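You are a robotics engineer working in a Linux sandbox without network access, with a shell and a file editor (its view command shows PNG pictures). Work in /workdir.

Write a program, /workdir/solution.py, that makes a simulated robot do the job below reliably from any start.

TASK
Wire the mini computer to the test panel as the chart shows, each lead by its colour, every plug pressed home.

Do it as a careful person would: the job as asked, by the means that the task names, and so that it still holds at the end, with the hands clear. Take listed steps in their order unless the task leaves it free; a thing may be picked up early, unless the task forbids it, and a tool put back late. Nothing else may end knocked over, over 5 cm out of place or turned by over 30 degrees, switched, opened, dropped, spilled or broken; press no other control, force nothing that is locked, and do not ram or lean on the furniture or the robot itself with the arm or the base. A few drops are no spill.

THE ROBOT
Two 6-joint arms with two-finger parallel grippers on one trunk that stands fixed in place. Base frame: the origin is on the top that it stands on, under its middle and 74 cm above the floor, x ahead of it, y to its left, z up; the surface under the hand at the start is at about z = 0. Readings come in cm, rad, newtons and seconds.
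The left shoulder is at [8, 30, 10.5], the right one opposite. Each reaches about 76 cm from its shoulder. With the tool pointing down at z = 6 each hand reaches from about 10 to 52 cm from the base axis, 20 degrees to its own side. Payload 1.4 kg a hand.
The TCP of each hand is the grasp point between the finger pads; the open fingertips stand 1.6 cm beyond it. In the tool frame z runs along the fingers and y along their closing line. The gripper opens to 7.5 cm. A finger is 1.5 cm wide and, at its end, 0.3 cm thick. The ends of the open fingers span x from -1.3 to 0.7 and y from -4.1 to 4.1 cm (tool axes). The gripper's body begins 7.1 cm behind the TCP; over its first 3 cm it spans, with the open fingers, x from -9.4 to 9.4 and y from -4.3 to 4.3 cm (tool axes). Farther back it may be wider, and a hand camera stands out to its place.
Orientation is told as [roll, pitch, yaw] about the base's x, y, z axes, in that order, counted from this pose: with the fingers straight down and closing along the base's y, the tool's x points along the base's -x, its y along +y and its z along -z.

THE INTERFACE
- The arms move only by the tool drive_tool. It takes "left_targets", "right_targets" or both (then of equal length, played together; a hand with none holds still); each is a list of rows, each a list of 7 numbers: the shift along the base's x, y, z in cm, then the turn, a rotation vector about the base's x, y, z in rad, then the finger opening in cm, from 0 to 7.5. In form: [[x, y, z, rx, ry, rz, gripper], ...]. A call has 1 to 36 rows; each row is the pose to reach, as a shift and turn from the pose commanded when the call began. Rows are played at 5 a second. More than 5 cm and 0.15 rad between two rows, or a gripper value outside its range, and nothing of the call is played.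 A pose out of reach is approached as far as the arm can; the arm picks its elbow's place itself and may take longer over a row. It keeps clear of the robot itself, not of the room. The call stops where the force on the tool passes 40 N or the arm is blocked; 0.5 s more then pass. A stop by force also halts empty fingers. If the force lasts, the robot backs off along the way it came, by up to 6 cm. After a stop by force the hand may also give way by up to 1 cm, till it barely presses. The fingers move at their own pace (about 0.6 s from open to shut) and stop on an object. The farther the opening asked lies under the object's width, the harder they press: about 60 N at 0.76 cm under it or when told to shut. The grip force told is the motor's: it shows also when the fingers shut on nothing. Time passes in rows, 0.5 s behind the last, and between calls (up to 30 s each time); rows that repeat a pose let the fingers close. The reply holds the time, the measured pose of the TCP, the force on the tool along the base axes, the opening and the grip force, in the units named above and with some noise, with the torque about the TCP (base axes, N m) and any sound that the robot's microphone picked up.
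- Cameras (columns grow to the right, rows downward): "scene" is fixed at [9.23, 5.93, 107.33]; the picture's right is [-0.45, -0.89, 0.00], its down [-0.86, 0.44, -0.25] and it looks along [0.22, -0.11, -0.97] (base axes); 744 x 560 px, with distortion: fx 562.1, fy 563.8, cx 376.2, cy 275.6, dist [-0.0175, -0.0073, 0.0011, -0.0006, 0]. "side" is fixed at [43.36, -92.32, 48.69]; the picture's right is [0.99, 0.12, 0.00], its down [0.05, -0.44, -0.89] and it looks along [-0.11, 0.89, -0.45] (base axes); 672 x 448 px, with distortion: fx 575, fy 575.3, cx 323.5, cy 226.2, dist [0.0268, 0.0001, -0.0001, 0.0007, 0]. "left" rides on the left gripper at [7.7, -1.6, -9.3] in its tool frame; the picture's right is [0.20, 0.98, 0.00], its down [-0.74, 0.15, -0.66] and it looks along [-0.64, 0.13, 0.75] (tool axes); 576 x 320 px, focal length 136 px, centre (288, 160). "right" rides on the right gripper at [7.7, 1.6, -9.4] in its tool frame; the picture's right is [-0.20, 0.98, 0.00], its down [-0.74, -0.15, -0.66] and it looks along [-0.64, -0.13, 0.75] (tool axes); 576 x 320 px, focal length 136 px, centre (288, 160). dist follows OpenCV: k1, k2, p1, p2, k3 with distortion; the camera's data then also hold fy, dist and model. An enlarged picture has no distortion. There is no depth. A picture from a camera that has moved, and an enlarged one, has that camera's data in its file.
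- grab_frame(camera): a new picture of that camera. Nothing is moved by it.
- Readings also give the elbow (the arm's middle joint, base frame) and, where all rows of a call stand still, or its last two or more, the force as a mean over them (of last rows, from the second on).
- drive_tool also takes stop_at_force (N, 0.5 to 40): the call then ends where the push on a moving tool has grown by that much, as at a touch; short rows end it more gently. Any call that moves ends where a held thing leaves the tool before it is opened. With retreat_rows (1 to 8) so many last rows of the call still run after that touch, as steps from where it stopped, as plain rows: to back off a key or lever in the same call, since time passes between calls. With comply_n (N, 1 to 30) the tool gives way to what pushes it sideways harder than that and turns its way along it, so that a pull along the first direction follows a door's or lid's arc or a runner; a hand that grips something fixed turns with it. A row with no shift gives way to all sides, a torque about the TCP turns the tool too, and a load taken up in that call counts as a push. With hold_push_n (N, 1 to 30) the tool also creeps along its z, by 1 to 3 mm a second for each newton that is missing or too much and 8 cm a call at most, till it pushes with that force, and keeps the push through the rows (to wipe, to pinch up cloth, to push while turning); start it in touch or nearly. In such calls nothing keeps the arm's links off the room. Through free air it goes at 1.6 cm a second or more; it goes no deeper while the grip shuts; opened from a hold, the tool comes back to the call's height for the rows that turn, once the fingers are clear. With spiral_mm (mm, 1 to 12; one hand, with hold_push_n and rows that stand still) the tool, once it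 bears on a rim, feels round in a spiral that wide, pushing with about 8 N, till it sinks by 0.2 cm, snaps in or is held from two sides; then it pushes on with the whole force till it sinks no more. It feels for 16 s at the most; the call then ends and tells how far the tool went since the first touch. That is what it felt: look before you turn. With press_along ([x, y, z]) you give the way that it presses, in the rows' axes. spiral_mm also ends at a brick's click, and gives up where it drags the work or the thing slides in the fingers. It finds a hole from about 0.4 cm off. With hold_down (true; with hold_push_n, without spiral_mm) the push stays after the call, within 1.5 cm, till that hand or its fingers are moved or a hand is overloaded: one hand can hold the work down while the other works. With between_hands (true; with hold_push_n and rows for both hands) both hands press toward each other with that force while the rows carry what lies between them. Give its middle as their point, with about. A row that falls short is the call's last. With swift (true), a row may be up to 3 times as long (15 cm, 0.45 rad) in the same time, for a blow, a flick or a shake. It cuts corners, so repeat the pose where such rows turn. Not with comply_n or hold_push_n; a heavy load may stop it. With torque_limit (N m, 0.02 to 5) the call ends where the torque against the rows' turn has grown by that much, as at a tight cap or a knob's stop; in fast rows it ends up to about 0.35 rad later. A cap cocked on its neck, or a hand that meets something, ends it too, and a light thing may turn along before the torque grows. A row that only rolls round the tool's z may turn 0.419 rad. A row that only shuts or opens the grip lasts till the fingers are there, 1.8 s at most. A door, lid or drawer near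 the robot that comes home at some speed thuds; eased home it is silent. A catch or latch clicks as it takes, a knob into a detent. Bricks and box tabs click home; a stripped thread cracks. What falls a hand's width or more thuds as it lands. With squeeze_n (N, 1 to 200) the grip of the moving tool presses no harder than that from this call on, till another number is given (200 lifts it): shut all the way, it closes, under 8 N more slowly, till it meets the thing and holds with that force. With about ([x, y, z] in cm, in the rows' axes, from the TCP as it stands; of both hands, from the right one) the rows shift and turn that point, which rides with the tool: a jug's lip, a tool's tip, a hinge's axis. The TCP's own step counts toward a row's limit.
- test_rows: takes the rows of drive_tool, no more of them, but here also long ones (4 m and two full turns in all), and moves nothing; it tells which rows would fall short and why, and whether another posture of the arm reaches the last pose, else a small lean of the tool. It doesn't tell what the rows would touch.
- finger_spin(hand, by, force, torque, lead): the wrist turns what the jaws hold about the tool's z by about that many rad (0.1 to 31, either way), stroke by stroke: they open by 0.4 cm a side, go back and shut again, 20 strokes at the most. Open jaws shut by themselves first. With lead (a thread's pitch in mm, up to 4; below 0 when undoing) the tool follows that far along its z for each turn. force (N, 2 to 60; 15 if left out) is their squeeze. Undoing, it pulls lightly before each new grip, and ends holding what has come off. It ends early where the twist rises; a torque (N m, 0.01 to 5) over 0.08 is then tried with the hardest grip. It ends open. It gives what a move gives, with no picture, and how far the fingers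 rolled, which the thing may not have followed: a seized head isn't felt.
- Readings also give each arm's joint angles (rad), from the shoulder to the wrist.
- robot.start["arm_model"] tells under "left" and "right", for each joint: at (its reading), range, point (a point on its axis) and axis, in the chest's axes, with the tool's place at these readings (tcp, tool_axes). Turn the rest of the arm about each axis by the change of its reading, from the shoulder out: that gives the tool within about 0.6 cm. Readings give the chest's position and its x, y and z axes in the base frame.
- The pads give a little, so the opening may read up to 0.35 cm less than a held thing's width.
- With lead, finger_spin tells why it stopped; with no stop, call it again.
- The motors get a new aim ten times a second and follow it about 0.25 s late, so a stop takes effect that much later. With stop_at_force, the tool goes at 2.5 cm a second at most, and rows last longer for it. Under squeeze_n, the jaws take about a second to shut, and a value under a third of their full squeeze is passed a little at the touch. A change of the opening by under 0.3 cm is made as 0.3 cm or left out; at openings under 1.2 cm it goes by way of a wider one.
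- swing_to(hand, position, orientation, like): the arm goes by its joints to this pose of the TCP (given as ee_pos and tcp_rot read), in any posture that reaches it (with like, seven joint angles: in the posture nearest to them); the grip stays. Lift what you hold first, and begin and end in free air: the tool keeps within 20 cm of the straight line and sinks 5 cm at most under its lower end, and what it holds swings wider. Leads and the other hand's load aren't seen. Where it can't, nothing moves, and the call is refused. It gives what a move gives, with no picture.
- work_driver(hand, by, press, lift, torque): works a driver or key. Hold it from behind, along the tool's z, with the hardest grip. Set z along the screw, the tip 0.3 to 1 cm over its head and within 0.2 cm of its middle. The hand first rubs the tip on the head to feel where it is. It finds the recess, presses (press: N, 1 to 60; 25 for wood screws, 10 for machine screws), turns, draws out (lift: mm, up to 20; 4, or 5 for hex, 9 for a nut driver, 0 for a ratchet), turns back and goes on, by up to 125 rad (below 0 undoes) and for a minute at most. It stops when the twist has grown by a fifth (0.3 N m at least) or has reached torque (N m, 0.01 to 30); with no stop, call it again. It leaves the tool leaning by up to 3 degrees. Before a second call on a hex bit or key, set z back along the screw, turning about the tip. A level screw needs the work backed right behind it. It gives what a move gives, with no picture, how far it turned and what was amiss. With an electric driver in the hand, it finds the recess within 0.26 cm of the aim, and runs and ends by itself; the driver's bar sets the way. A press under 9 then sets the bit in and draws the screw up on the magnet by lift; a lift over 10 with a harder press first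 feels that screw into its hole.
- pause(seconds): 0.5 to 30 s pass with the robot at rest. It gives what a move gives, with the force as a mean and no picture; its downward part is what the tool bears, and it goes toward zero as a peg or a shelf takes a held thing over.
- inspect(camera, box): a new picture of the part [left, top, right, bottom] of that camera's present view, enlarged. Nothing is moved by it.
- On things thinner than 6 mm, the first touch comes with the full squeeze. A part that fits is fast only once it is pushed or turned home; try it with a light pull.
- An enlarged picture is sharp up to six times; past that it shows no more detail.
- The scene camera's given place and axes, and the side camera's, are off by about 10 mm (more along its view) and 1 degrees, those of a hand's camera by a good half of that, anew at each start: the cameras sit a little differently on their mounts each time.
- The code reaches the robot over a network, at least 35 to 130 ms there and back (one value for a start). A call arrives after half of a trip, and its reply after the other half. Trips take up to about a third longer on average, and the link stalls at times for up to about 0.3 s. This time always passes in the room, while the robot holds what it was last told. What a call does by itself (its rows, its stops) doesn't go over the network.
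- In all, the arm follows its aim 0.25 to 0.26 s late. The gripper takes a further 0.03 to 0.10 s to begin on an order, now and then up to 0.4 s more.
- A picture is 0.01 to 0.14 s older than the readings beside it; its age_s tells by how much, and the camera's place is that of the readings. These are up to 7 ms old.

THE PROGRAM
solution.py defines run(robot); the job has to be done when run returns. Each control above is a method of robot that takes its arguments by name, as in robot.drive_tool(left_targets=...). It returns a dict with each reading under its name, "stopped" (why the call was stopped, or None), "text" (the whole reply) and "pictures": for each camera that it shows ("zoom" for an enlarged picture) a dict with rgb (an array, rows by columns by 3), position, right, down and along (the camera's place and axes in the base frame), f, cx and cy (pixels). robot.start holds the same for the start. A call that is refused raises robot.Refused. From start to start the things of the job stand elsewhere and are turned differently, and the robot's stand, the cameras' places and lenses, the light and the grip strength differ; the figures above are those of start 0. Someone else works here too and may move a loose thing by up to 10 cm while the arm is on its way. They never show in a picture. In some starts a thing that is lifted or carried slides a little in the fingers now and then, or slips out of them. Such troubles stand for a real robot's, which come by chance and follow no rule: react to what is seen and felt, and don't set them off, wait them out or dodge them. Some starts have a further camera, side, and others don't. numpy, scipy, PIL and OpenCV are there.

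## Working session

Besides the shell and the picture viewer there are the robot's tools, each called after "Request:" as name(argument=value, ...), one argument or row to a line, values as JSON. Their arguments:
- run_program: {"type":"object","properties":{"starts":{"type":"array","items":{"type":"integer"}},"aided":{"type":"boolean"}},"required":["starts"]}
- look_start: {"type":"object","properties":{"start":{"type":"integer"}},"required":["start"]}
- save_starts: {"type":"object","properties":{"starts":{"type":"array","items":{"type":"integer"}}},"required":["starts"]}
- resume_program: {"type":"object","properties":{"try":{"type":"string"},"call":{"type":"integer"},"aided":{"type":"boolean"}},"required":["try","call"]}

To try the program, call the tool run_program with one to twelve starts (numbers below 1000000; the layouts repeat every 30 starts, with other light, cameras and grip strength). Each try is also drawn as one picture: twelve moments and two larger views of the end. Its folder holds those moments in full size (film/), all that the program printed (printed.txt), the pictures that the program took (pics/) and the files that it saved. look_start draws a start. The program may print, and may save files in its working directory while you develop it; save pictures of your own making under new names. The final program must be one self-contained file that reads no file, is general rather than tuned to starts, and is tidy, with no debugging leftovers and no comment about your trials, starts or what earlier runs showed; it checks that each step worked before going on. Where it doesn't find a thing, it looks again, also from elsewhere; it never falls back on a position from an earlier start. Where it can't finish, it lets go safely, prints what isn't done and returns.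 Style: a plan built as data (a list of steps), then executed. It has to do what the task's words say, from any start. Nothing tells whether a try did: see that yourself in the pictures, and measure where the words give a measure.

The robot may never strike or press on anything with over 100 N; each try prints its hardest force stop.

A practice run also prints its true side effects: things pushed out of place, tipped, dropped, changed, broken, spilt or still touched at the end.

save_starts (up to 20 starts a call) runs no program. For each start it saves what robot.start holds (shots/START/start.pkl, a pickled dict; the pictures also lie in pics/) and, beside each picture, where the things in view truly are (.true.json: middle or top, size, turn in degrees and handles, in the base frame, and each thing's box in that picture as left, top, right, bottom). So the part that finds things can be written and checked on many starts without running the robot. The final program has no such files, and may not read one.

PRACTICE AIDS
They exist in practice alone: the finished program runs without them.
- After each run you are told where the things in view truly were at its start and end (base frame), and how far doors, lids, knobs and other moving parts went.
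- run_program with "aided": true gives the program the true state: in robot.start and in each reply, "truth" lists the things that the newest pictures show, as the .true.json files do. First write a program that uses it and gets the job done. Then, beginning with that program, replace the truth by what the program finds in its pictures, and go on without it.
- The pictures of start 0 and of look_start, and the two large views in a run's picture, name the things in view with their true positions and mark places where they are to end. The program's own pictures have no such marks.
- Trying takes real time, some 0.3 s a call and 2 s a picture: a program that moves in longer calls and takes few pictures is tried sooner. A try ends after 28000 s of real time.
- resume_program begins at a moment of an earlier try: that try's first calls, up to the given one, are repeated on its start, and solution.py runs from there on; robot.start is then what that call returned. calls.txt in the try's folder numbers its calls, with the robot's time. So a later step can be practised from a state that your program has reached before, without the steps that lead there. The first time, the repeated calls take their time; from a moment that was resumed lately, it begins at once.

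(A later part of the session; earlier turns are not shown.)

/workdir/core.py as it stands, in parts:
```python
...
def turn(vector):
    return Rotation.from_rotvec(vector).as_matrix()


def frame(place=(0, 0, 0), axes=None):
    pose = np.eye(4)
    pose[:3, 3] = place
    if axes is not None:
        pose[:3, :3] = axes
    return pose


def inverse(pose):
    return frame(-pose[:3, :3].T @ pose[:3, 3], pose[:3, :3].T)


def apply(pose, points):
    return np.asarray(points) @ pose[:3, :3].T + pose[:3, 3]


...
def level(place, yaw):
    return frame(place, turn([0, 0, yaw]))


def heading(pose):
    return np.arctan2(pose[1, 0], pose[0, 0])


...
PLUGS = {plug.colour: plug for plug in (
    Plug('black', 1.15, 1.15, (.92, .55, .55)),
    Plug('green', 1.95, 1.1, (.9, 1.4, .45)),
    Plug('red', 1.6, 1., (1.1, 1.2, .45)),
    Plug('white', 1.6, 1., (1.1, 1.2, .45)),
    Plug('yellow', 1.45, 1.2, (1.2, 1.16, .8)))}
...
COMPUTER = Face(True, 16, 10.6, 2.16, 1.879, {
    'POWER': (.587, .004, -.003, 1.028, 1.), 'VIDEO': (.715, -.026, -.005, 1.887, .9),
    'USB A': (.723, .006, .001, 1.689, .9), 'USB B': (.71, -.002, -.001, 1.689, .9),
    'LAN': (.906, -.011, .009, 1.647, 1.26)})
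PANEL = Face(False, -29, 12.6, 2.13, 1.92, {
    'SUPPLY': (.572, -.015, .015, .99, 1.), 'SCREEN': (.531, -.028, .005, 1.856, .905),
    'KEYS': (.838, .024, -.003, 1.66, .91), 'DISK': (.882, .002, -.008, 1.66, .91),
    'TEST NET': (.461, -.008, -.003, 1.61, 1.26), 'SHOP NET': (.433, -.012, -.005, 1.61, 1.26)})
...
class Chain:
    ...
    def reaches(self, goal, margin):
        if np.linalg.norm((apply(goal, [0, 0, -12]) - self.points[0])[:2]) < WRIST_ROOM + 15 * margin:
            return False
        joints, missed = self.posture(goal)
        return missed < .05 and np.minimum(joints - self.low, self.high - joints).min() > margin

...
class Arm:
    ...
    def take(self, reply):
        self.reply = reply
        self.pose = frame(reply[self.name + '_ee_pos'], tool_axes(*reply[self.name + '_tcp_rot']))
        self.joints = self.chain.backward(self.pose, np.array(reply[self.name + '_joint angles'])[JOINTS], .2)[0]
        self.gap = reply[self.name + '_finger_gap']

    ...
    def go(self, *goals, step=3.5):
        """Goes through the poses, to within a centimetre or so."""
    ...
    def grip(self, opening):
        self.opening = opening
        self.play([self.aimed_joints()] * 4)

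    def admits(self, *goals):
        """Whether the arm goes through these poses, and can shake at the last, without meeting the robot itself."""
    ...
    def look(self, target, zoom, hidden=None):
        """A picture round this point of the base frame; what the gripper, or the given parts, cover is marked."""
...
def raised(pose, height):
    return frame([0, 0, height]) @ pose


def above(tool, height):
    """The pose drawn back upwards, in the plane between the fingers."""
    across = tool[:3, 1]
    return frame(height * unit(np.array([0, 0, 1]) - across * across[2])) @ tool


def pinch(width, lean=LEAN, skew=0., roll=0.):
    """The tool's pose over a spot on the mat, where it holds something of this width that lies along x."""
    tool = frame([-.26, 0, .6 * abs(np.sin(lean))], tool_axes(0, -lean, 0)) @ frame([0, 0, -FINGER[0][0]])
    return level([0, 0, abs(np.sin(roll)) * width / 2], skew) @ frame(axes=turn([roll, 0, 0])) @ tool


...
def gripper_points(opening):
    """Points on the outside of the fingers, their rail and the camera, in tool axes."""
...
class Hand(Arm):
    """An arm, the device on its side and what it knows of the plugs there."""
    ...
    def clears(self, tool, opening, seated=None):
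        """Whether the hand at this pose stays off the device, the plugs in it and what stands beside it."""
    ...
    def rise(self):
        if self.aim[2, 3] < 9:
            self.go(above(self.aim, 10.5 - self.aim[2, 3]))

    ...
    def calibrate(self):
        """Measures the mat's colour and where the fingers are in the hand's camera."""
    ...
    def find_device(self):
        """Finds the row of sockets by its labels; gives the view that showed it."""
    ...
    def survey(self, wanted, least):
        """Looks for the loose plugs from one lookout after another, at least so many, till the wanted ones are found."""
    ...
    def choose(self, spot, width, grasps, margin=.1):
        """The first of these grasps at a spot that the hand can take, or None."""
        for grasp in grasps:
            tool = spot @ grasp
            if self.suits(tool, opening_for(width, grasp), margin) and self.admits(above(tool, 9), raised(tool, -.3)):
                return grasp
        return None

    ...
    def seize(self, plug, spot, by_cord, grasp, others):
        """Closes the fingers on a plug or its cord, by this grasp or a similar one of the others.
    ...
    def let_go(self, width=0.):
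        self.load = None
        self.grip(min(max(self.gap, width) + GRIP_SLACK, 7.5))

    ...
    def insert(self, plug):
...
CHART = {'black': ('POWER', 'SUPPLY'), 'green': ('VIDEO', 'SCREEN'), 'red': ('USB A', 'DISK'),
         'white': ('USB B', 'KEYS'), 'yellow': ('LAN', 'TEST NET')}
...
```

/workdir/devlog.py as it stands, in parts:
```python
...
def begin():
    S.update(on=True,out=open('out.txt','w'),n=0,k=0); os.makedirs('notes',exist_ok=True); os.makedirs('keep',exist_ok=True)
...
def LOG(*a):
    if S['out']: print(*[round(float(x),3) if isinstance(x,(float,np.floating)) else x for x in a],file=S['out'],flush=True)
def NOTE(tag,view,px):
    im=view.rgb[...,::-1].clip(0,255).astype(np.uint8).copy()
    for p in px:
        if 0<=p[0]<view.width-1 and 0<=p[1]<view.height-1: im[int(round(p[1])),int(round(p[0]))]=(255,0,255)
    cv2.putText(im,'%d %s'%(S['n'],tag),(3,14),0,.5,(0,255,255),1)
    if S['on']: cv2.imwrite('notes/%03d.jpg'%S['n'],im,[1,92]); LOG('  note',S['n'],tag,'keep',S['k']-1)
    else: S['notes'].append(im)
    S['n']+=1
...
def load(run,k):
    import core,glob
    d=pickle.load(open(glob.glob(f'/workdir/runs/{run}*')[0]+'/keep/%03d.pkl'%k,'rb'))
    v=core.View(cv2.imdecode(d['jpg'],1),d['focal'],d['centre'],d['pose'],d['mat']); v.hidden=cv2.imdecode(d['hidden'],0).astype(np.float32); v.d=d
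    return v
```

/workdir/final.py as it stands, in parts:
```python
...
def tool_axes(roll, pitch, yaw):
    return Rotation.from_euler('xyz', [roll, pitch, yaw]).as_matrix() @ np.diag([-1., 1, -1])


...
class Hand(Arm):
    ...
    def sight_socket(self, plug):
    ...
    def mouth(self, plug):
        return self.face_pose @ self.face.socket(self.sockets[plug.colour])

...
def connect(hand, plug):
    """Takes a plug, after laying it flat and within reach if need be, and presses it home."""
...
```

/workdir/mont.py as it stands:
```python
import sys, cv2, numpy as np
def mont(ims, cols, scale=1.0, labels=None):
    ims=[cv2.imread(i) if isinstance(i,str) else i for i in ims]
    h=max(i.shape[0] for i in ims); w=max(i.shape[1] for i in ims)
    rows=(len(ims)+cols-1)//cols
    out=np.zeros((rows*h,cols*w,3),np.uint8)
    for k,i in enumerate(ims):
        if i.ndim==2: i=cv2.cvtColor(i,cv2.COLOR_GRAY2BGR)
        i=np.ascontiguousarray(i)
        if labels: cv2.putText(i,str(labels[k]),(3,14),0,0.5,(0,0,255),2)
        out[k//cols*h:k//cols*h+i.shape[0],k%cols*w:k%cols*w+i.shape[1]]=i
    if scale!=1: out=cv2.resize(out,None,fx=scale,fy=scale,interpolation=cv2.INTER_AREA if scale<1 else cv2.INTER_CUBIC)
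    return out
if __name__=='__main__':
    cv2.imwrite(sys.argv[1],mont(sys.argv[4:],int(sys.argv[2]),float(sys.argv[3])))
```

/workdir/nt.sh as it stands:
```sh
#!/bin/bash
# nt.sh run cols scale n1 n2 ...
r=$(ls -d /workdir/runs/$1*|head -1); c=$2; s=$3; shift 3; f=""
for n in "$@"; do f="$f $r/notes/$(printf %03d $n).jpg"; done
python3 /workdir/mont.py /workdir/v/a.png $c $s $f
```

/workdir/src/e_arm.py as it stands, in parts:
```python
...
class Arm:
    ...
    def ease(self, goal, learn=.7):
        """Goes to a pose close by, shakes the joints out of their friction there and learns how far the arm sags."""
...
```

```bash
cd /workdir; awk '$2>=722 && $2<=732' runs/030_start62/calls.txt | head -12; awk '$2>=672 && $2<=684' runs/030_start71/calls.txt; cat > t23.py <<'E'
import pickle,numpy as np
from core import *
class R:
    def __init__(s,st): s.start=st
st=pickle.load(open('shots/2/start.pkl','rb'))
plug=PLUGS['yellow']
for name,face,y in (('right',PANEL,-30),('left',COMPUTER,15)):
  H=Hand(R(st),name,face,{}); H.device=level([40.5,y,4.55],0)
  for lean in (0,.46):
    for roll in (-1.2,-1,-.8,.8,1,1.2):
        res=[]
        for yaw in (0,.35,.7,1.05,1.4):
            n=m=0
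            for x in np.arange(22,35,2):
                for yy in np.arange(14,45,3):
                    tool=level([x,H.side*yy,.9],H.side*yaw)@frame(axes=turn([roll,0,0]))@frame([0,0,-.72])@pinch(1.2,lean)
                    ok=H.chain.reaches(tool,.05) and H.chain.reaches(raised(tool,3),0.02)
                    n+=ok; m+=ok and H.clears(tool,2.5)
            res.append(f'{n:2d}/{m:2d}')
        print(name,lean,roll,res, 'lowest',apply(tool,gripper_points(2.5))[:,2].min().round(1))
E
python3 t23.py; grep -n "^FINGER\|^PALM" -A3 src/*.py | cut -c1-200
```

```text
404 722.5 s drive_tool
405 724.1 s drive_tool
406 725.3 s drive_tool
407 727.3 s drive_tool
408 727.5 s inspect
409 729.6 s drive_tool
410 729.7 s inspect
411 730.6 s test_rows
415 672.6 s drive_tool
416 675.4 s drive_tool
417 676.2 s drive_tool
418 677.7 s drive_tool
419 678.9 s drive_tool
420 680.7 s drive_tool
421 680.7 s inspect
422 682.7 s drive_tool
423 682.8 s inspect
424 683.0 s test_rows
right 0 -1.2 ['34/25', '15/11', ' 0/ 0', ' 0/ 0', ' 0/ 0'] lowest -0.8
right 0 -1 ['47/34', '29/19', ' 9/ 8', ' 0/ 0', ' 0/ 0'] lowest -0.8
right 0 -0.8 ['62/46', '46/29', '27/17', ' 9/ 6', ' 0/ 0'] lowest -0.7
right 0 0.8 ['67/45', '67/38', '57/36', '47/27', '36/22'] lowest -0.7
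right 0 1 ['53/39', '59/37', '52/31', '34/15', '18/ 5'] lowest -0.8
right 0 1.2 ['39/29', '43/35', '49/29', '26/ 7', '13/ 0'] lowest -0.8
right 0.46 -1.2 ['39/39', '31/21', '18/12', ' 1/ 1', ' 0/ 0'] lowest -0.9
right 0.46 -1 ['53/53', '43/29', '32/20', '11/ 8', ' 0/ 0'] lowest -0.8
right 0.46 -0.8 ['59/59', '55/48', '47/28', '29/19', ' 9/ 9'] lowest -0.7
right 0.46 0.8 ['57/36', '44/24', '33/20', '26/19', '15/12'] lowest -0.7
right 0.46 1 ['55/37', '40/19', '22/ 6', '11/ 3', ' 1/ 0'] lowest -0.8
right 0.46 1.2 ['42/38', '38/17', '21/ 3', ' 7/ 0', ' 0/ 0'] lowest -0.9
left 0 -1.2 ['39/22', '43/16', '49/10', '26/ 0', '13/ 0'] lowest -0.8
left 0 -1 ['53/27', '59/18', '52/15', '34/ 7', '18/ 2'] lowest -0.8
left 0 -0.8 ['67/31', '67/23', '57/21', '47/20', '36/17'] lowest -0.7
left 0 0.8 ['62/51', '46/44', '27/20', ' 9/ 6', ' 0/ 0'] lowest -0.7
left 0 1 ['47/40', '29/29', ' 9/ 9', ' 0/ 0', ' 0/ 0'] lowest -0.8
left 0 1.2 ['34/31', '15/15', ' 0/ 0', ' 0/ 0', ' 0/ 0'] lowest -0.8
left 0.46 -1.2 ['42/15', '38/ 4', '21/ 0', ' 7/ 0', ' 0/ 0'] lowest -0.9
left 0.46 -1 ['55/16', '40/ 8', '22/ 1', '11/ 2', ' 1/ 0'] lowest -0.8
left 0.46 -0.8 ['57/20', '44/17', '33/16', '26/16', '15/12'] lowest -0.7
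left 0.46 0.8 ['59/59', '55/49', '47/40', '29/29', ' 9/ 9'] lowest -0.7
left 0.46 1 ['53/53', '43/35', '32/32', '11/11', ' 0/ 0'] lowest -0.8
left 0.46 1.2 ['39/39', '31/27', '18/18', ' 1/ 1', ' 0/ 0'] lowest -0.9
src/b_view.py:136:FINGER = [(1.6, -.61, .6, -.01, .29), (-1.06, -2.94, .59, .07, .77), (-3.7, -5.29, .61, .26, 1.86),
src/b_view.py-137-          (-5.3, -8., .65, .25, 2.5)]
src/b_view.py:138:PALM = np.array([[x, y, z] for x in (-9.4, 1.) for y in (-6.5, 6.5) for z in (-5.2, -9.)])
src/b_view.py-139-HEEL = np.array([.6, 0, 1.6])
src/b_view.py-140-
src/b_view.py-141-
```

```bash
cd /workdir; cat devlog.py | head -40; cat > xp.py <<'E'
import sys,pickle; sys.path.insert(0,'/workdir')
from core import *
class Proxy:
    def __init__(s,robot,n):
        s.r=robot; st=pickle.load(open(f'/workdir/shots/{n}/start.pkl','rb'))
        s.start0=st; s.start=st
    def __getattr__(s,k): return getattr(s.r,k)
def setup(robot,n,seated,name='right'):
    begin()
    P=Proxy(robot,n)
    hands=[Hand(P,nm,face,{c:s[e] for c,s in CHART.items()}) for e,(nm,face) in enumerate([('left',COMPUTER),('right',PANEL)])]
    hands[0].other,hands[1].other=hands[::-1]
    r=robot.pause(seconds=.5)
    for h in hands: h.take(r); h.aim=h.pose; h.adrift=True
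    H=hands[name=='right']
    H.go(raised(H.pose,.1))
    H.calibrate(); H.find_device()
    H.other.device=frame([0,-H.side*45,0])@H.device
    if name=='right': H.other.seated=set(CHART)
    H.seated=set(seated)
    return H
def truth(H,colour='yellow'):
    r=H.robot.grab_frame(camera='scene')
    for t in r.get('truth') or []:
        if t['name']==colour+' lead plug' and t['centre'][1]*H.side>0: LOG('TRUTH',t)
def snap(H,words,zoom=4.):
    v=H.look(apply(H.pose,[0,0,1]),zoom); NOTE(words,v,[])
E
cat > solution.py <<'E'
import sys; sys.path.insert(0,'/workdir')
from xp import *
def grab(H,plug,lean):
    H.survey(['yellow'],1)
    pose,top=H.lying['yellow']; spot=pose@plug.underside
    grasps=[pinch(plug.width,lean,k) for k in (0,.15,-.15)]
    g=H.choose(spot,plug.width,grasps)
    side,plug.on_side=plug.on_side,plug.on_side
    H.tip_over=lambda *a:None
    lay=H.lying['yellow'][0]
    s=H.seize(plug,spot,False,g,grasps)
    H.load=plug,inverse(level([*lay[:2,3],plug.width/2],heading(lay)))@H.pose
    LOG('STATE','side' if s is None else 'flat',H.gap)
def run(robot):
    H=setup(robot,62,['black','green','white']); plug=PLUGS['yellow']
    truth(H)
    for roll in (1.15,-1.15,1.15):
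        grab(H,plug,.2)
        hold=H.load[1]
        H.go(above(H.aim,5))
        for x,y,yaw in ([(30,-38,-.6),(31,-36,-.6),(30,-34,-.5)] if roll>0 else [(30,-38,-.3),(28,-38,-.2),(28,-41,-.2)]):
            bed=level([x,y,1.7],yaw)@frame(axes=turn([roll,0,0]))@hold
            if H.chain.reaches(bed,.03) and H.clears(bed,2.5) and H.admits(raised(bed,4),bed): break
            LOG('no',H.chain.reaches(bed,.03),H.clears(bed,2.5))
        else: 
            H.go(above(H.aim,-4.8)); H.let_go(); continue
        H.go(raised(bed,4),bed,step=2.5); snap(H,'down')
        H.grip(2.2); snap(H,'open')
        H.go(bed@frame([0,0,-1.5]),step=1.); snap(H,'back1')
        H.go(bed@frame([0,0,-3.5]),step=1.); snap(H,'back2')
        H.go(raised(H.aim,6)); H.load=None
        truth(H)
    grab(H,plug,.2); H.let_go(); H.rise()
E
```

```text
import numpy as np, cv2, os, pickle, time
np.set_printoptions(precision=2,suppress=True,linewidth=220)
S=dict(n=0,k=0,on=False,out=None,notes=[])
def begin():
    S.update(on=True,out=open('out.txt','w'),n=0,k=0); os.makedirs('notes',exist_ok=True); os.makedirs('keep',exist_ok=True)
T0=time.time()
def CLOCK(): return '%.0f/%.0f'%(time.time()-T0,time.process_time())
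def LOG(*a):
    if S['out']: print(*[round(float(x),3) if isinstance(x,(float,np.floating)) else x for x in a],file=S['out'],flush=True)
def NOTE(tag,view,px):
    im=view.rgb[...,::-1].clip(0,255).astype(np.uint8).copy()
    for p in px:
        if 0<=p[0]<view.width-1 and 0<=p[1]<view.height-1: im[int(round(p[1])),int(round(p[0]))]=(255,0,255)
    cv2.putText(im,'%d %s'%(S['n'],tag),(3,14),0,.5,(0,255,255),1)
    if S['on']: cv2.imwrite('notes/%03d.jpg'%S['n'],im,[1,92]); LOG('  note',S['n'],tag,'keep',S['k']-1)
    else: S['notes'].append(im)
    S['n']+=1
def KEEP(arm,view):
    if not S['on']: return
    r={k:v for k,v in arm.reply.items() if k not in('pictures','arm_model')}
    pickle.dump(dict(jpg=cv2.imencode('.png',view.rgb.astype(np.uint8))[1],focal=view.focal,centre=view.centre,pose=view.pose,mat=view.mat,hidden=cv2.imencode('.png',view.hidden.astype(np.uint8))[1],name=arm.name,in_camera=arm.in_camera,tool=arm.pose,gap=arm.gap,reply=r),open('keep/%03d.pkl'%S['k'],'wb')); S['k']+=1
def TRUTH(arm,colour=None): return [t for t in arm.reply.get('truth',[]) if 'plug' in t['name'] and (colour is None or colour in t['name'])]
def load(run,k):
    import core,glob
    d=pickle.load(open(glob.glob(f'/workdir/runs/{run}*')[0]+'/keep/%03d.pkl'%k,'rb'))
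    v=core.View(cv2.imdecode(d['jpg'],1),d['focal'],d['centre'],d['pose'],d['mat']); v.hidden=cv2.imdecode(d['hidden'],0).astype(np.float32); v.d=d
    return v
```

Request:
resume_program(
  try="030_start62",
  call=410,
  aided=true,
)

```text
start 62: the program ran to its end; ended at 848 s after 90 calls; force stops 0; side effects: none; picture: runs/032_start62/film.png
truly, at the start (base frame, cm): black test lead middle [23.0, 2.0, 0.3]; black lead plug middle [20.8, 34.2, 0.6], turned 4.0 degrees; black lead plug middle [25.3, -30.3, 0.6], turned -176.0 degrees; green test lead middle [35.0, -6.4, 0.3]; green lead plug middle [35.4, 25.1, 0.6], turned 12.0 degrees; green lead plug middle [31.6, -38.0, 0.6], turned 175.0 degrees; red test lead middle [16.3, -9.9, 0.2]; red lead plug middle [15.8, 22.6, 0.5], turned 1.0 degrees; red lead plug middle [16.9, -42.3, 0.5], turned -179.0 degrees; white test lead middle [32.1, -11.8, 0.4]; white lead plug middle [30.2, 20.6, 0.5], turned 5.0 degrees; white lead plug middle [35.5, -44.0, 0.5], turned -174.0 degrees; yellow test lead middle [34.8, 1.5, 0.3]; yellow lead plug middle [31.7, 33.6, 0.6], turned 3.0 degrees; yellow lead plug middle [35.4, -30.7, 0.6], turned 178.0 degrees; wiring chart middle [61.3, -12.8, 17.9], turned -91.0 degrees
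truly, at the end (base frame, cm): black test lead middle [25.9, 1.7, 1.6]; black lead plug middle [38.9, 23.0, 4.6], turned -90.0 degrees; black lead plug middle [38.7, -19.8, 4.3], turned -96.0 degrees; green test lead middle [26.1, -2.9, 1.5]; green lead plug middle [38.9, 19.0, 4.5], turned -90.0 degrees; green lead plug middle [38.6, -23.7, 4.3], turned -96.0 degrees; red test lead middle [22.0, -8.4, 1.1]; red lead plug middle [39.0, 14.9, 4.5], turned -89.0 degrees; red lead plug middle [16.7, -39.7, 0.5], turned 178.0 degrees; white test lead middle [26.9, -11.2, 1.8]; white lead plug middle [39.0, 11.0, 4.6], turned -89.0 degrees; white lead plug middle [39.0, -27.9, 4.6], turned -91.0 degrees; yellow test lead middle [23.8, -10.4, 1.3]; yellow lead plug middle [39.0, 7.1, 4.6], turned -91.0 degrees; yellow lead plug middle [30.0, -32.2, 0.7], turned -72.0 degrees; thumb nut middle [25.2, -52.3, 1.6], turned -180.0 degrees
```

```bash
cd /workdir; grep -vE "^  (play|note)" runs/032_start62/out.txt | cut -c1-200; grep -E "note .* (down|open|back)" runs/032_start62/out.txt | awk '{printf $2" "}'; ./nt.sh 032_start62 4 0.6 $(grep -E "note .* (down|open|back)" runs/032_start62/out.txt | awk '{printf $2" "}')
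```

```text
RESYNC 732.6 [ 0.   -0.01 -0.12 -0.    0.    0.  ] None
fingers 0.792 [ 72.91  98.49 118.11]
face 34 [ 41.39 -30.32   5.6   -0.    -0.07  -0.02] [ 40.58 -30.17   4.55   0.     0.     0.  ]
TRUTH {'name': 'yellow lead plug', 'centre': [26.0, -38.9, 0.7], 'size': [1.4, 1.2, 5.4], 'yaw': -175.0, 'tilt': 90, 'foot_top_z': [0.0, 1.4]}
survey 1 yellow 0.71 (26.5 -39.0) -90
lying 0.756 [ 26.31 -39.7    0.17] [  4.52  -2.6  -89.68]
grasp [ 0.  -0.2  0. ] 3.42 2.3
lying 0.56 [ 26.03 -39.69   0.18] [ -0.27  -0.22 -89.88]
grip -0.33 [-0.08  0.06 -0.08]
STATE side 1.12
no True False
no True False
TRUTH {'name': 'yellow lead plug', 'centre': [31.2, -35.0, 0.7], 'size': [1.4, 1.2, 5.4], 'yaw': -137.0, 'tilt': 90, 'foot_top_z': [0.0, 1.4]}
survey 1 yellow 0.74 (31.6 -35.4) -38
lying 0.781 [ 31.24 -35.41   0.29] [  2.48  -3.   -39.31]
grasp [ 0.  -0.2  0. ] 2.821 2.3
lying 0.67 [ 31.1  -35.41   0.31] [  0.3   -0.7  -39.49]
grip -0.33 [-0.03  0.06  0.11]
STATE side 1.12
no True False
no True False
TRUTH {'name': 'yellow lead plug', 'centre': [25.4, -43.5, 0.7], 'size': [1.4, 1.2, 5.4], 'yaw': -137.0, 'tilt': 90, 'foot_top_z': [0.0, 1.4]}
survey 1 yellow 0.71 (25.8 -43.7) -53
lying 0.84 [ 25.22 -44.85   0.2 ] [ -3.52  -7.19 -51.51]
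grasp [ 0.  -0.2  0. ] 2.471 2.3
lying 0.756 [ 25.01 -44.37   0.4 ] [  1.28  -3.88 -53.17]
grip -0.33 [-0.08 -0.14 -0.06]
STATE side 1.12
no True False
no True False
TRUTH {'name': 'yellow lead plug', 'centre': [30.0, -32.1, 0.7], 'size': [1.4, 1.2, 5.4], 'yaw': -73.0, 'tilt': 90, 'foot_top_z': [0.0, 1.4]}
survey 1 yellow 0.64 (30.3 -32.6) 0
lying 0.777 [ 29.95 -32.43   0.28] [ 0.61 -2.78 -2.53]
grasp [ 0.  -0.2  0. ] 0.363 1.3
lying 0.769 [ 29.76 -32.49   0.3 ] [ 0.24 -0.72 -2.85]
grip -0.33 [-0.02 -0.04  0.07]
STATE side 1.12
6 7 8 9 15 16 17 18 23 24 25 26 
```

View /workdir/v/a.png

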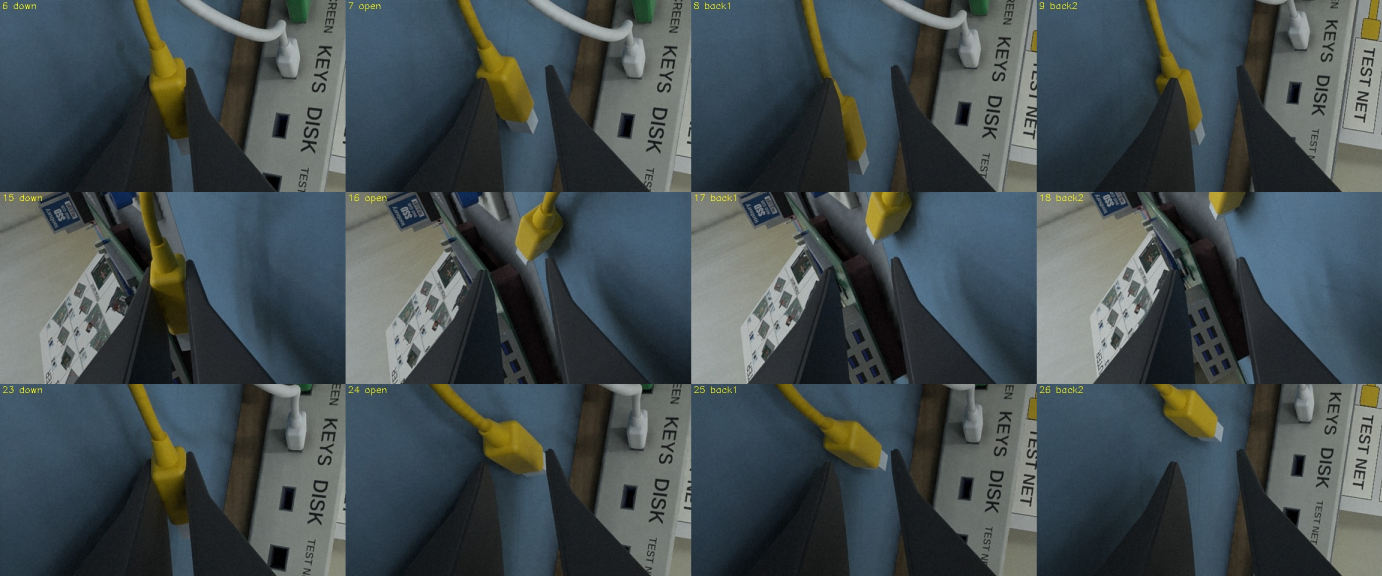

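```bash
cd /workdir; cat > solution.py <<'E'
import sys; sys.path.insert(0,'/workdir')
from xp import *
def run(robot):
    H=setup(robot,62,list(CHART),'left'); plug=PLUGS['yellow']; R=H.other
    def tr():
        r=robot.grab_frame(camera='right')
        for t in r.get('truth') or []:
            if t['name']=='yellow lead plug' and t['centre'][1]<0: LOG('TRUTH',t['centre'],t['yaw'],t.get('tilt'))
    R.go(frame([28,-36,13],tool_axes(0,0,0))); tr()
    for way in (1,-1):
        def at(roll,up=0): return H.mouth(plug)@frame([-6.5,0,-.4],turn([roll,0,0]))@frame([0,0,up])@frame(axes=tool_axes(0,-LEAN,0))@frame([0,0,-.5])
        H.held=inverse(plug.underside @ pinch(plug.width)); H.opening=2.4
        LOG('ok',[(H.clears(at(r),2.4,[]),H.chain.reaches(at(r),.02)) for r in (-.9,-.7,.7,.9)])
        H.go(at(0,7),at(0,4)); H.sight_socket(plug)
        H.go(at(-way*.7,4)); H.ease(at(-way*.7,2.5)); snap(H,'over'); H.ease(at(-way*.7)); snap(H,'at')
        H.grip(0.); LOG('gap',H.gap)
        for r in (0,.35,.7):
            H.go(at(way*r),step=1.5); LOG('roll',way*r); tr()
        snap(H,'twisted'); NOTE('right',R.look([27,-39,0],4.,[]),[])
        H.grip(2.4); tr()
        H.go(at(way*.7,5),at(0,7)); tr()
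E
```

```text
(no output)
```

Request:
resume_program(
  try="030_start62",
  call=410,
  aided=true,
)

```text
start 62: the program ran to its end; ended at 797 s after 53 calls; force stops 0; side effects: none; picture: runs/033_start62/film.png
truly, at the start (base frame, cm): black test lead middle [23.0, 2.0, 0.3]; black lead plug middle [20.8, 34.2, 0.6], turned 4.0 degrees; black lead plug middle [25.3, -30.3, 0.6], turned -176.0 degrees; green test lead middle [35.0, -6.4, 0.3]; green lead plug middle [35.4, 25.1, 0.6], turned 12.0 degrees; green lead plug middle [31.6, -38.0, 0.6], turned 175.0 degrees; red test lead middle [16.3, -9.9, 0.2]; red lead plug middle [15.8, 22.6, 0.5], turned 1.0 degrees; red lead plug middle [16.9, -42.3, 0.5], turned -179.0 degrees; white test lead middle [32.1, -11.8, 0.4]; white lead plug middle [30.2, 20.6, 0.5], turned 5.0 degrees; white lead plug middle [35.5, -44.0, 0.5], turned -174.0 degrees; yellow test lead middle [34.8, 1.5, 0.3]; yellow lead plug middle [31.7, 33.6, 0.6], turned 3.0 degrees; yellow lead plug middle [35.4, -30.7, 0.6], turned 178.0 degrees; wiring chart middle [61.3, -12.8, 17.9], turned -91.0 degrees
truly, at the end (base frame, cm): black test lead middle [26.1, 1.5, 1.6]; black lead plug middle [38.9, 23.0, 4.6], turned -90.0 degrees; black lead plug middle [38.9, -20.0, 4.5], turned -90.0 degrees; green test lead middle [26.5, -3.2, 1.5]; green lead plug middle [38.9, 19.0, 4.5], turned -90.0 degrees; green lead plug middle [38.9, -24.0, 4.5], turned -90.0 degrees; red test lead middle [22.0, -8.2, 1.3]; red lead plug middle [39.0, 14.9, 4.5], turned -89.0 degrees; red lead plug middle [16.7, -39.6, 0.5], turned 178.0 degrees; white test lead middle [30.2, -12.7, 1.8]; white lead plug middle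 [39.0, 11.1, 4.5], turned -91.0 degrees; white lead plug middle [39.0, -28.0, 4.6], turned -89.0 degrees; yellow test lead middle [28.2, -8.8, 1.2]; yellow lead plug middle [38.9, 6.9, 4.4], turned -86.0 degrees; yellow lead plug middle [26.0, -38.9, 0.7], turned -178.0 degrees; thumb nut middle [25.2, -52.3, 1.6], turned 180.0 degrees
```

```bash
cd /workdir; grep -vE "^  (play|note)" runs/033_start62/out.txt | cut -c1-200; ./nt.sh 033_start62 4 0.6 $(grep -E "note .* (over|at|twisted|right) " runs/033_start62/out.txt | awk '{printf $2" "}')
```

```text
RESYNC 732.6 [ 0.   -0.01 -0.1  -0.    0.    0.  ] None
fingers 0.835 [64.72 84.32 99.39]
face 21 [40.29 15.08  4.19 -0.04  0.02  0.04] [40.45 15.25  4.55  0.    0.    0.  ]
RESYNC 748.6 [-0.41  0.29 -0.15  0.    0.01 -0.01] None
TRUTH [26.0, -38.9, 0.7] -175.0 90
ok [(True, np.True_), (True, np.True_), (True, np.True_), (True, np.False_)]
sight 15
gap 0.14
roll 0
TRUTH [26.0, -38.9, 0.7] -180.0 90
roll 0.35
TRUTH [26.0, -38.9, 0.7] -180.0 90
roll 0.7
TRUTH [26.0, -38.9, 0.7] -180.0 90
TRUTH [26.0, -38.9, 0.7] 179.0 90
TRUTH [26.0, -38.9, 0.7] 179.0 90
ok [(True, np.True_), (True, np.True_), (True, np.True_), (True, np.False_)]
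sight 14
gap 0.2
roll 0
TRUTH [26.0, -38.9, 0.7] 180.0 90
roll -0.35
TRUTH [26.0, -38.9, 0.7] 180.0 90
roll -0.7
TRUTH [26.0, -38.9, 0.7] 179.0 90
TRUTH [26.0, -38.9, 0.7] -178.0 90
TRUTH [26.0, -38.9, 0.7] -178.0 90
```

View /workdir/v/a.png

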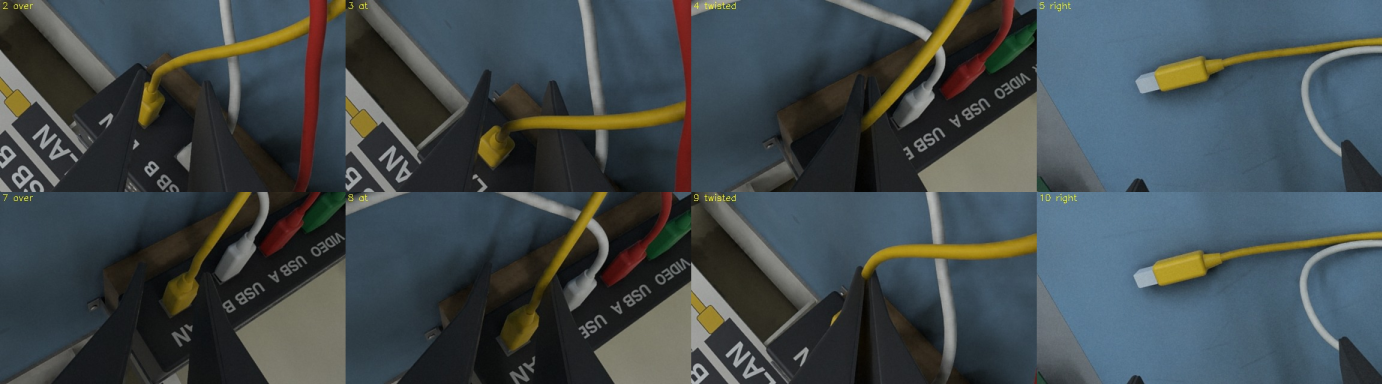

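```bash
cd /workdir; awk '$2>=124 && $2<=130' runs/030_start62/calls.txt; cat >> xp.py <<'E'
def watch(robot,hands,colours=('yellow',),camera='scene'):
    last=[None]
    def tr():
        r=robot.grab_frame(camera=camera)
        s=' '.join('%s%s y%d t%s'%(t['name'][0],t['centre'],t['yaw'],t.get('tilt')) for t in r.get('truth') or [] if t['name'].endswith('lead plug') and t['name'].split()[0] in colours)
        if s!=last[0]: LOG('TRUTH',r['t'],s)
        last[0]=s
    for H in hands:
        def play(*a,_p=H.play,**k):
            out=_p(*a,**k); tr(); return out
        H.play=play
    return tr
E
cat > solution.py <<'E'
import sys; sys.path.insert(0,'/workdir')
from xp import *
def run(robot):
    H=setup(robot,62,['white'],'left'); plug=PLUGS['yellow']; R=H.other
    R.go(frame([24,-45,14],tool_axes(0,0,0)))
    H.survey(['yellow'],2)
    tr=watch(robot,[H]); tr()
    connect(H,plug)
    robot.pause(seconds=5); tr()
E
```

```text
70 124.8 s drive_tool
71 124.9 s inspect
72 128.1 s drive_tool
73 128.2 s inspect
```

Request:
resume_program(
  try="030_start62",
  call=73,
  aided=true,
)

```text
start 62: the program crashed; ended at 153 s after 17 calls; force stops 0; side effects: none; picture: runs/034_start62/film.png
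truly, at the start (base frame, cm): black test lead middle [23.0, 2.0, 0.3]; black lead plug middle [20.8, 34.2, 0.6], turned 4.0 degrees; black lead plug middle [25.3, -30.3, 0.6], turned -176.0 degrees; green test lead middle [35.0, -6.4, 0.3]; green lead plug middle [35.4, 25.1, 0.6], turned 12.0 degrees; green lead plug middle [31.6, -38.0, 0.6], turned 175.0 degrees; red test lead middle [16.3, -9.9, 0.2]; red lead plug middle [15.8, 22.6, 0.5], turned 1.0 degrees; red lead plug middle [16.9, -42.3, 0.5], turned -179.0 degrees; white test lead middle [32.1, -11.8, 0.4]; white lead plug middle [30.2, 20.6, 0.5], turned 5.0 degrees; white lead plug middle [35.5, -44.0, 0.5], turned -174.0 degrees; yellow test lead middle [34.8, 1.5, 0.3]; yellow lead plug middle [31.7, 33.6, 0.6], turned 3.0 degrees; yellow lead plug middle [35.4, -30.7, 0.6], turned 178.0 degrees; wiring chart middle [61.3, -12.8, 17.9], turned -91.0 degrees
truly, at the end (base frame, cm): black test lead middle [23.0, 2.0, 0.3]; black lead plug middle [20.8, 34.2, 0.6], turned 4.0 degrees; black lead plug middle [25.3, -30.3, 0.6], turned -176.0 degrees; green test lead middle [29.7, -6.0, 0.4]; green lead plug middle [25.4, 25.2, 0.6], turned -3.0 degrees; green lead plug middle [31.6, -37.7, 0.6], turned 178.0 degrees; red test lead middle [16.3, -9.9, 0.2]; red lead plug middle [15.8, 22.6, 0.5], turned 1.0 degrees; red lead plug middle [16.9, -42.3, 0.5], turned -179.0 degrees; white test lead middle [32.0, -11.4, 0.8]; white lead plug middle [39.0, 11.0, 4.5], turned -90.0 degrees; white lead plug middle [35.4, -42.8, 0.5], turned -174.0 degrees; yellow test lead middle [32.4, 1.3, 0.4]; yellow lead plug middle [31.7, 33.6, 0.6], turned 3.0 degrees; yellow lead plug middle [35.4, -31.0, 0.6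], turned -180.0 degrees; thumb nut middle [25.2, -52.3, 1.6], turned 180.0 degrees
Traceback (most recent call last):
  File "solution.py", line 7, in run
    tr=watch(robot,[H]); tr()
                         ~~^^
  File "/workdir/xp.py", line 33, in tr
    if s!=last[0]: LOG('TRUTH',r['t'],s)
                               ~^^^^^
KeyError: 't'
```

```bash
cd /workdir; grep -E "^(TRUTH|DONE|grip)|play" runs/034_start62/out.txt | sed 's/  */ /g; s/err.*//' | tail -42 | cut -c1-120
```

```text
 play left 2 t 130.3 at [26.85 15.3 12.93] 
 play left 18 t 135.4 at [24.06 21.6 10.79] 
 play left 4 t 136.8 at [24.06 21.65 10.81] 
 play left 4 t 138.7 at [24.01 21.7 10.81] 
 play left 14 t 142.4 at [32.4 16.04 17.03] 
 play right 5 t 146.4 at [ 23.73 -44.67 13.77] 
 play left 5 t 148.9 at [32.8 25.58 12.76] 
 play left 5 t 151.7 at [20.46 24.98 11.94] 
```

```bash
cd /workdir; sed -i "s/LOG('TRUTH',r\['t'\],s)/LOG('TRUTH',s)/" xp.py
```

```text
(no output)
```

Request:
resume_program(
  try="030_start62",
  call=73,
  aided=true,
)

```text
start 62: the program ran to its end; ended at 213 s after 67 calls; force stops 0; side effects: none; picture: runs/035_start62/film.png
truly, at the start (base frame, cm): black test lead middle [23.0, 2.0, 0.3]; black lead plug middle [20.8, 34.2, 0.6], turned 4.0 degrees; black lead plug middle [25.3, -30.3, 0.6], turned -176.0 degrees; green test lead middle [35.0, -6.4, 0.3]; green lead plug middle [35.4, 25.1, 0.6], turned 12.0 degrees; green lead plug middle [31.6, -38.0, 0.6], turned 175.0 degrees; red test lead middle [16.3, -9.9, 0.2]; red lead plug middle [15.8, 22.6, 0.5], turned 1.0 degrees; red lead plug middle [16.9, -42.3, 0.5], turned -179.0 degrees; white test lead middle [32.1, -11.8, 0.4]; white lead plug middle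 [30.2, 20.6, 0.5], turned 5.0 degrees; white lead plug middle [35.5, -44.0, 0.5], turned -174.0 degrees; yellow test lead middle [34.8, 1.5, 0.3]; yellow lead plug middle [31.7, 33.6, 0.6], turned 3.0 degrees; yellow lead plug middle [35.4, -30.7, 0.6], turned 178.0 degrees; wiring chart middle [61.3, -12.8, 17.9], turned -91.0 degrees
truly, at the end (base frame, cm): black test lead middle [23.0, 2.0, 0.3]; black lead plug middle [20.8, 34.2, 0.6], turned 4.0 degrees; black lead plug middle [25.3, -30.3, 0.6], turned -176.0 degrees; green test lead middle [29.1, -6.4, 0.4]; green lead plug middle [24.6, 24.0, 0.6], turned -12.0 degrees; green lead plug middle [31.6, -37.7, 0.6], turned 178.0 degrees; red test lead middle [16.3, -9.9, 0.2]; red lead plug middle [15.8, 22.6, 0.5], turned 1.0 degrees; red lead plug middle [16.9, -42.3, 0.5], turned -179.0 degrees; white test lead middle [31.6, -11.7, 0.9]; white lead plug middle [39.0, 11.1, 4.5], turned -91.0 degrees; white lead plug middle [35.4, -43.1, 0.5], turned -175.0 degrees; yellow test lead middle [30.6, -3.8, 1.7]; yellow lead plug middle [39.0, 7.0, 4.5], turned -90.0 degrees; yellow lead plug middle [33.4, -32.8, 0.8], turned 2.0 degrees; thumb nut middle [25.2, -52.3, 1.6], turned 180.0 degrees
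```

```bash
cd /workdir; grep -E "^(TRUTH|DONE|grip)|play" runs/035_start62/out.txt | sed 's/  */ /g; s/err.*//' | tail -42 | cut -c1-120
```

```text
 play left 18 t 135.4 at [24.09 21.65 10.89] 
 play left 4 t 136.8 at [24.09 21.66 10.89] 
 play left 4 t 138.7 at [24.09 21.67 10.89] 
 play left 14 t 142.4 at [32.37 16.05 17.04] 
 play right 5 t 146.1 at [ 23.77 -44.66 13.67] 
 play left 5 t 148.5 at [32.84 25.58 12.82] 
 play left 5 t 151.3 at [20.52 24.95 12.03] 
TRUTH y[31.7, 33.6, 0.6] y3 t90 y[35.4, -31.0, 0.6] y-180 t90
 play left 16 t 156.8 at [31.27 31.02 6.79] 
 play left 13 t 160.4 at [31.61 32.14 3.25] 
 play left 11 t 163.6 at [31.88 32. 3.45] 
 play left 13 t 166.9 at [31.86 32.04 1.59] 
 play left 4 t 168.6 at [31.97 32.03 1.58] 
TRUTH y[31.7, 33.6, 0.6] y4 t90 y[35.4, -31.0, 0.6] y-180 t90
grip -0.11 [ 0.03 -0.15 -0.08]
 play left 5 t 170.4 at [31.84 32.05 6.87] 
TRUTH y[31.6, 33.6, 5.9] y4 t90 y[35.4, -30.6, 0.6] y-176 t90
 play left 16 t 174.4 at [26.37 7.37 8.41] 
TRUTH y[27.8, 7.4, 6.6] y-89 t71 y[33.2, -32.8, 0.6] y2 t90
 play left 5 t 176.3 at [33.65 6.43 6.14] 
TRUTH y[35.3, 6.1, 5.2] y-90 t91 y[33.2, -32.8, 0.6] y2 t90
 play left 12 t 179.7 at [35.61 7.51 5.25] 
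TRUTH y[37.3, 7.4, 4.3] y-91 t91 y[33.4, -32.8, 0.8] y2 t90
 play left 11 t 182.9 at [35.34 7.09 5.34] 
TRUTH y[37.1, 7.0, 4.3] y-91 t91 y[33.4, -32.8, 0.8] y2 t90
 play left 11 t 185.8 at [35.49 7.2 5.46] 
TRUTH y[37.2, 7.0, 4.5] y-91 t91 y[33.4, -32.8, 0.8] y2 t90
 play left 11 t 188.7 at [36.12 7.4 5.13] 
TRUTH y[37.8, 7.2, 4.1] y-91 t91 y[33.4, -32.8, 0.8] y2 t90
 play left 12 t 191.9 at [35.25 7.22 5.42] 
TRUTH y[36.9, 7.0, 4.5] y-91 t91 y[33.4, -32.8, 0.8] y2 t90
 play left 12 t 195.2 at [36.25 7.28 5.47] 
TRUTH y[37.9, 7.1, 4.5] y-91 t91 y[33.4, -32.8, 0.8] y2 t90
 play left 11 t 198.2 at [36.38 7.18 5.48] 
TRUTH y[38.1, 7.1, 4.5] y-91 t91 y[33.4, -32.8, 0.8] y2 t90
 play left 1 t 199.1 at [36.37 7.18 5.48] 
 play left 18 t 203.4 at [37.21 7.08 5.43] 
TRUTH y[39.0, 7.0, 4.5] y-90 t93 y[33.4, -32.8, 0.8] y2 t90
 play left 1 t 204.4 at [37.28 7.16 5.38] 
DONE yellow snap
 play left 4 t 205.9 at [37.29 7.15 5.39] 
 play left 3 t 207.2 at [35.4 6.9 11.13] 
```

```bash
cd /workdir; python3 sm.py 030_start56 0 1100 | cut -c1-480; echo; python3 sm.py 030_start28 | cut -c1-420 | grep -E "!!"
```

```text
S2 
33 L black(room): 0.72(31.8 34.7)89 | SHIFT i0 r2.4 n4 | grip -0.05 n6 | bed(28 36)77 c-1.7 | S2 0.74(28.6 35.4)81 
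63 L white: 0.80(26.2 21.7)89 | grip -0.1 n10 | DONE | S2 
112 L black: 0.73(29.2 32.7)68 | grip -0.06 n17 | DONE | S2 
156 L red: 0.80(17.6 36.1)83 | SHIFT i0 r2.9 n23 | HIGH 0.422 | grip -0.07 n25 | bed(29 38)92 c-2.5 | S1 0.82(30.3 37.8)81 | grip -0.13 n28 | DONE | S3 
231 L yellow: 0.77(8.1 18.5)89 | SHIFT i1 r1.9 n35 | grip -0.34 n37 | bed(15 13)20 c2.3 | S2 0.65(17.9 15.4)29 | grip -0.11 n41 | DONE | S2 
306 L green: 0.83(24.5 32.4)89 | grip -0.04 n48 | DONE | check black 0.0 0.0 0.0 | check green 0.191 -1.753 -3.824 | check red 0.224 -0.739 -0.358 | check white 0.355 -0.614 5.822 | check yellow 0.0 0.0 0.0 
348 L white(reseat): | RESEAT white False | !! the plug did not snap in n62 | S8 
404 L black(room): 0.55(35.3 25.3)6 | SHIFT i1 r3.1 n71 | !! the lead is not where it was n73 | S7 0.69(32.4 22.5)-165 
434 L green(room): 0.56(35.5 18.4)0 | SHIFT i1 r3.1 n81 | HIGH 0.955 | HIGH 1.205 | HIGH 1.345 | !! the fingers do not get down beside the lead n85 | S4 0.81(31.4 21.3)6 
470 L black(room): 0.58(32.3 24.0)23 | SHIFT i0 r1.0 n90 | HIGH 1.408 | HIGH 1.332 | HIGH 1.306 | !! the fingers do not get down beside the lead n94 | check white 0.343 -0.611 5.837 
497 L white(reseat): | RESEAT white False | !! the plug did not snap in n101 | S4 
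541 L green(room): 0.82(31.5 21.3)6 | SHIFT i6 r1.7 n106 | grip -0.38 n108 | bed(29 27)34 c-2.1 | S4 0.79(30.0 25.9)23 
575 L red(room): 0.57(36.0 14.2)-6 | SHIFT i1 r4.9 n113 | STOP row 10 (left hand): the force on the tool passed its limit  | HIGH 0.66 | grip -0.54 n115 | !! the fingers did not close on the lead alone n115 | S6 0.82(33.9 14.4)-15 
622 L green(room): 0.82(29.3 25.3)23 | SHIFT i1 r2.5 n122 | grip -0.34 n124 | bed(26 29)63 c-2.5 | S7 0.82(26.8 29.2)53 
668 L red(room): 0.85(33.8 14.4)-15 | SHIFT i2 r5.0 n134 | grip -0.34 n136 | bed(26 15)34 c-1.8 | S4 0.85(27.1 12.1)-8 
699 L yellow: 0.57(35.9 4.4)0 | SHIFT i1 r4.4 n141 | HIGH 0.689 | grip -0.54 n143 | STOP unreach | !! the fingers did not close on the lead alone n143 
729 L yellow: 0.57(35.9 4.4)0 | S6 0.56(35.1 8.2)-23 | SHIFT i5 r2.4 n150 | grip -0.33 n152 | bed(27 17)20 c1.3 | S1 0.67(24.8 17.9)59 | HIGH 0.721 | grip -0.15 n155 | DONE | S6 
831 L black: 0.55(33.2 25.0)21 | SHIFT i0 r2.6 n165 | grip -0.05 n167 | bed(25 23)49 c0.9 | S1 0.65(26.3 24.0)38 | grip -0.05 n170 | DONE | check black 0.0 0.0 0.0 | check white 0.222 -0.598 1.711 | check yellow 0.0 0.0 0.0 | S3 0.67(33.0 -30.4)-81 
908 R black: 0.67(33.0 -30.4)-81 | SHIFT i0 r1.3 n181 | grip 0.05 n183 | bed(29 -24)-77 c-1.7 | S1 0.61(28.8 -24.3)-59 | grip -0.06 n186 | felt -0.435 | DONE | S3 
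986 R green: 0.69(27.0 -30.9)-75 | grip -0.06 n195 | felt -0.217 | DONE | S3 
1039 R white: 0.79(22.0 -42.8)-90 | grip -0.13 n205 | DONE | S3 
1083 R red: 0.81(11.0 -24.8)-105 | SHIFT i3 r1.6 n212 | HIGH 0.88

35 L white: 0.86(36.6 20.2)68 | !! the lead is out of reach there n4 
43 L white: 0.86(36.6 20.2)68 | S2 0.72(36.7 20.2)68 | SHIFT i6 r1.7 n8 | grip -0.29 n10 | bed(29 19)63 c-2.8 | S1 0.79(29.5 15.9)59 | !! the lead is not where it was n14 | S2 0.69(28.5 15.8)59 
288 L green: 0.76(36.3 31.1)83 | !! the lead is out of reach there n47 
549 R white: 0.83(26.3 -45.2)-105 | grip -0.12 n97 | felt 0.311 | !! the plug does not go in n111 | bed(33 -30)-92 c-2.7 
682 R white: 0.83(26.3 -45.2)-105 | S1 0.56(34.2 -34.5)-30 | !! the lead is not where it was n116 | S8 0.58(35.4 -35.1)-30 
717 R white: 0.58(35.4 -35.1)-30 | SHIFT i10 r1.8 n125 | grip -0.36 n127 | bed(25 -42)-77 c-1.5 | S1 0.64(28.4 -37.1)-21 | !! the lead is not where it was n132 
1002 R yellow(reseat): | RESEAT yellow False | !! the plug did not snap in n184
```

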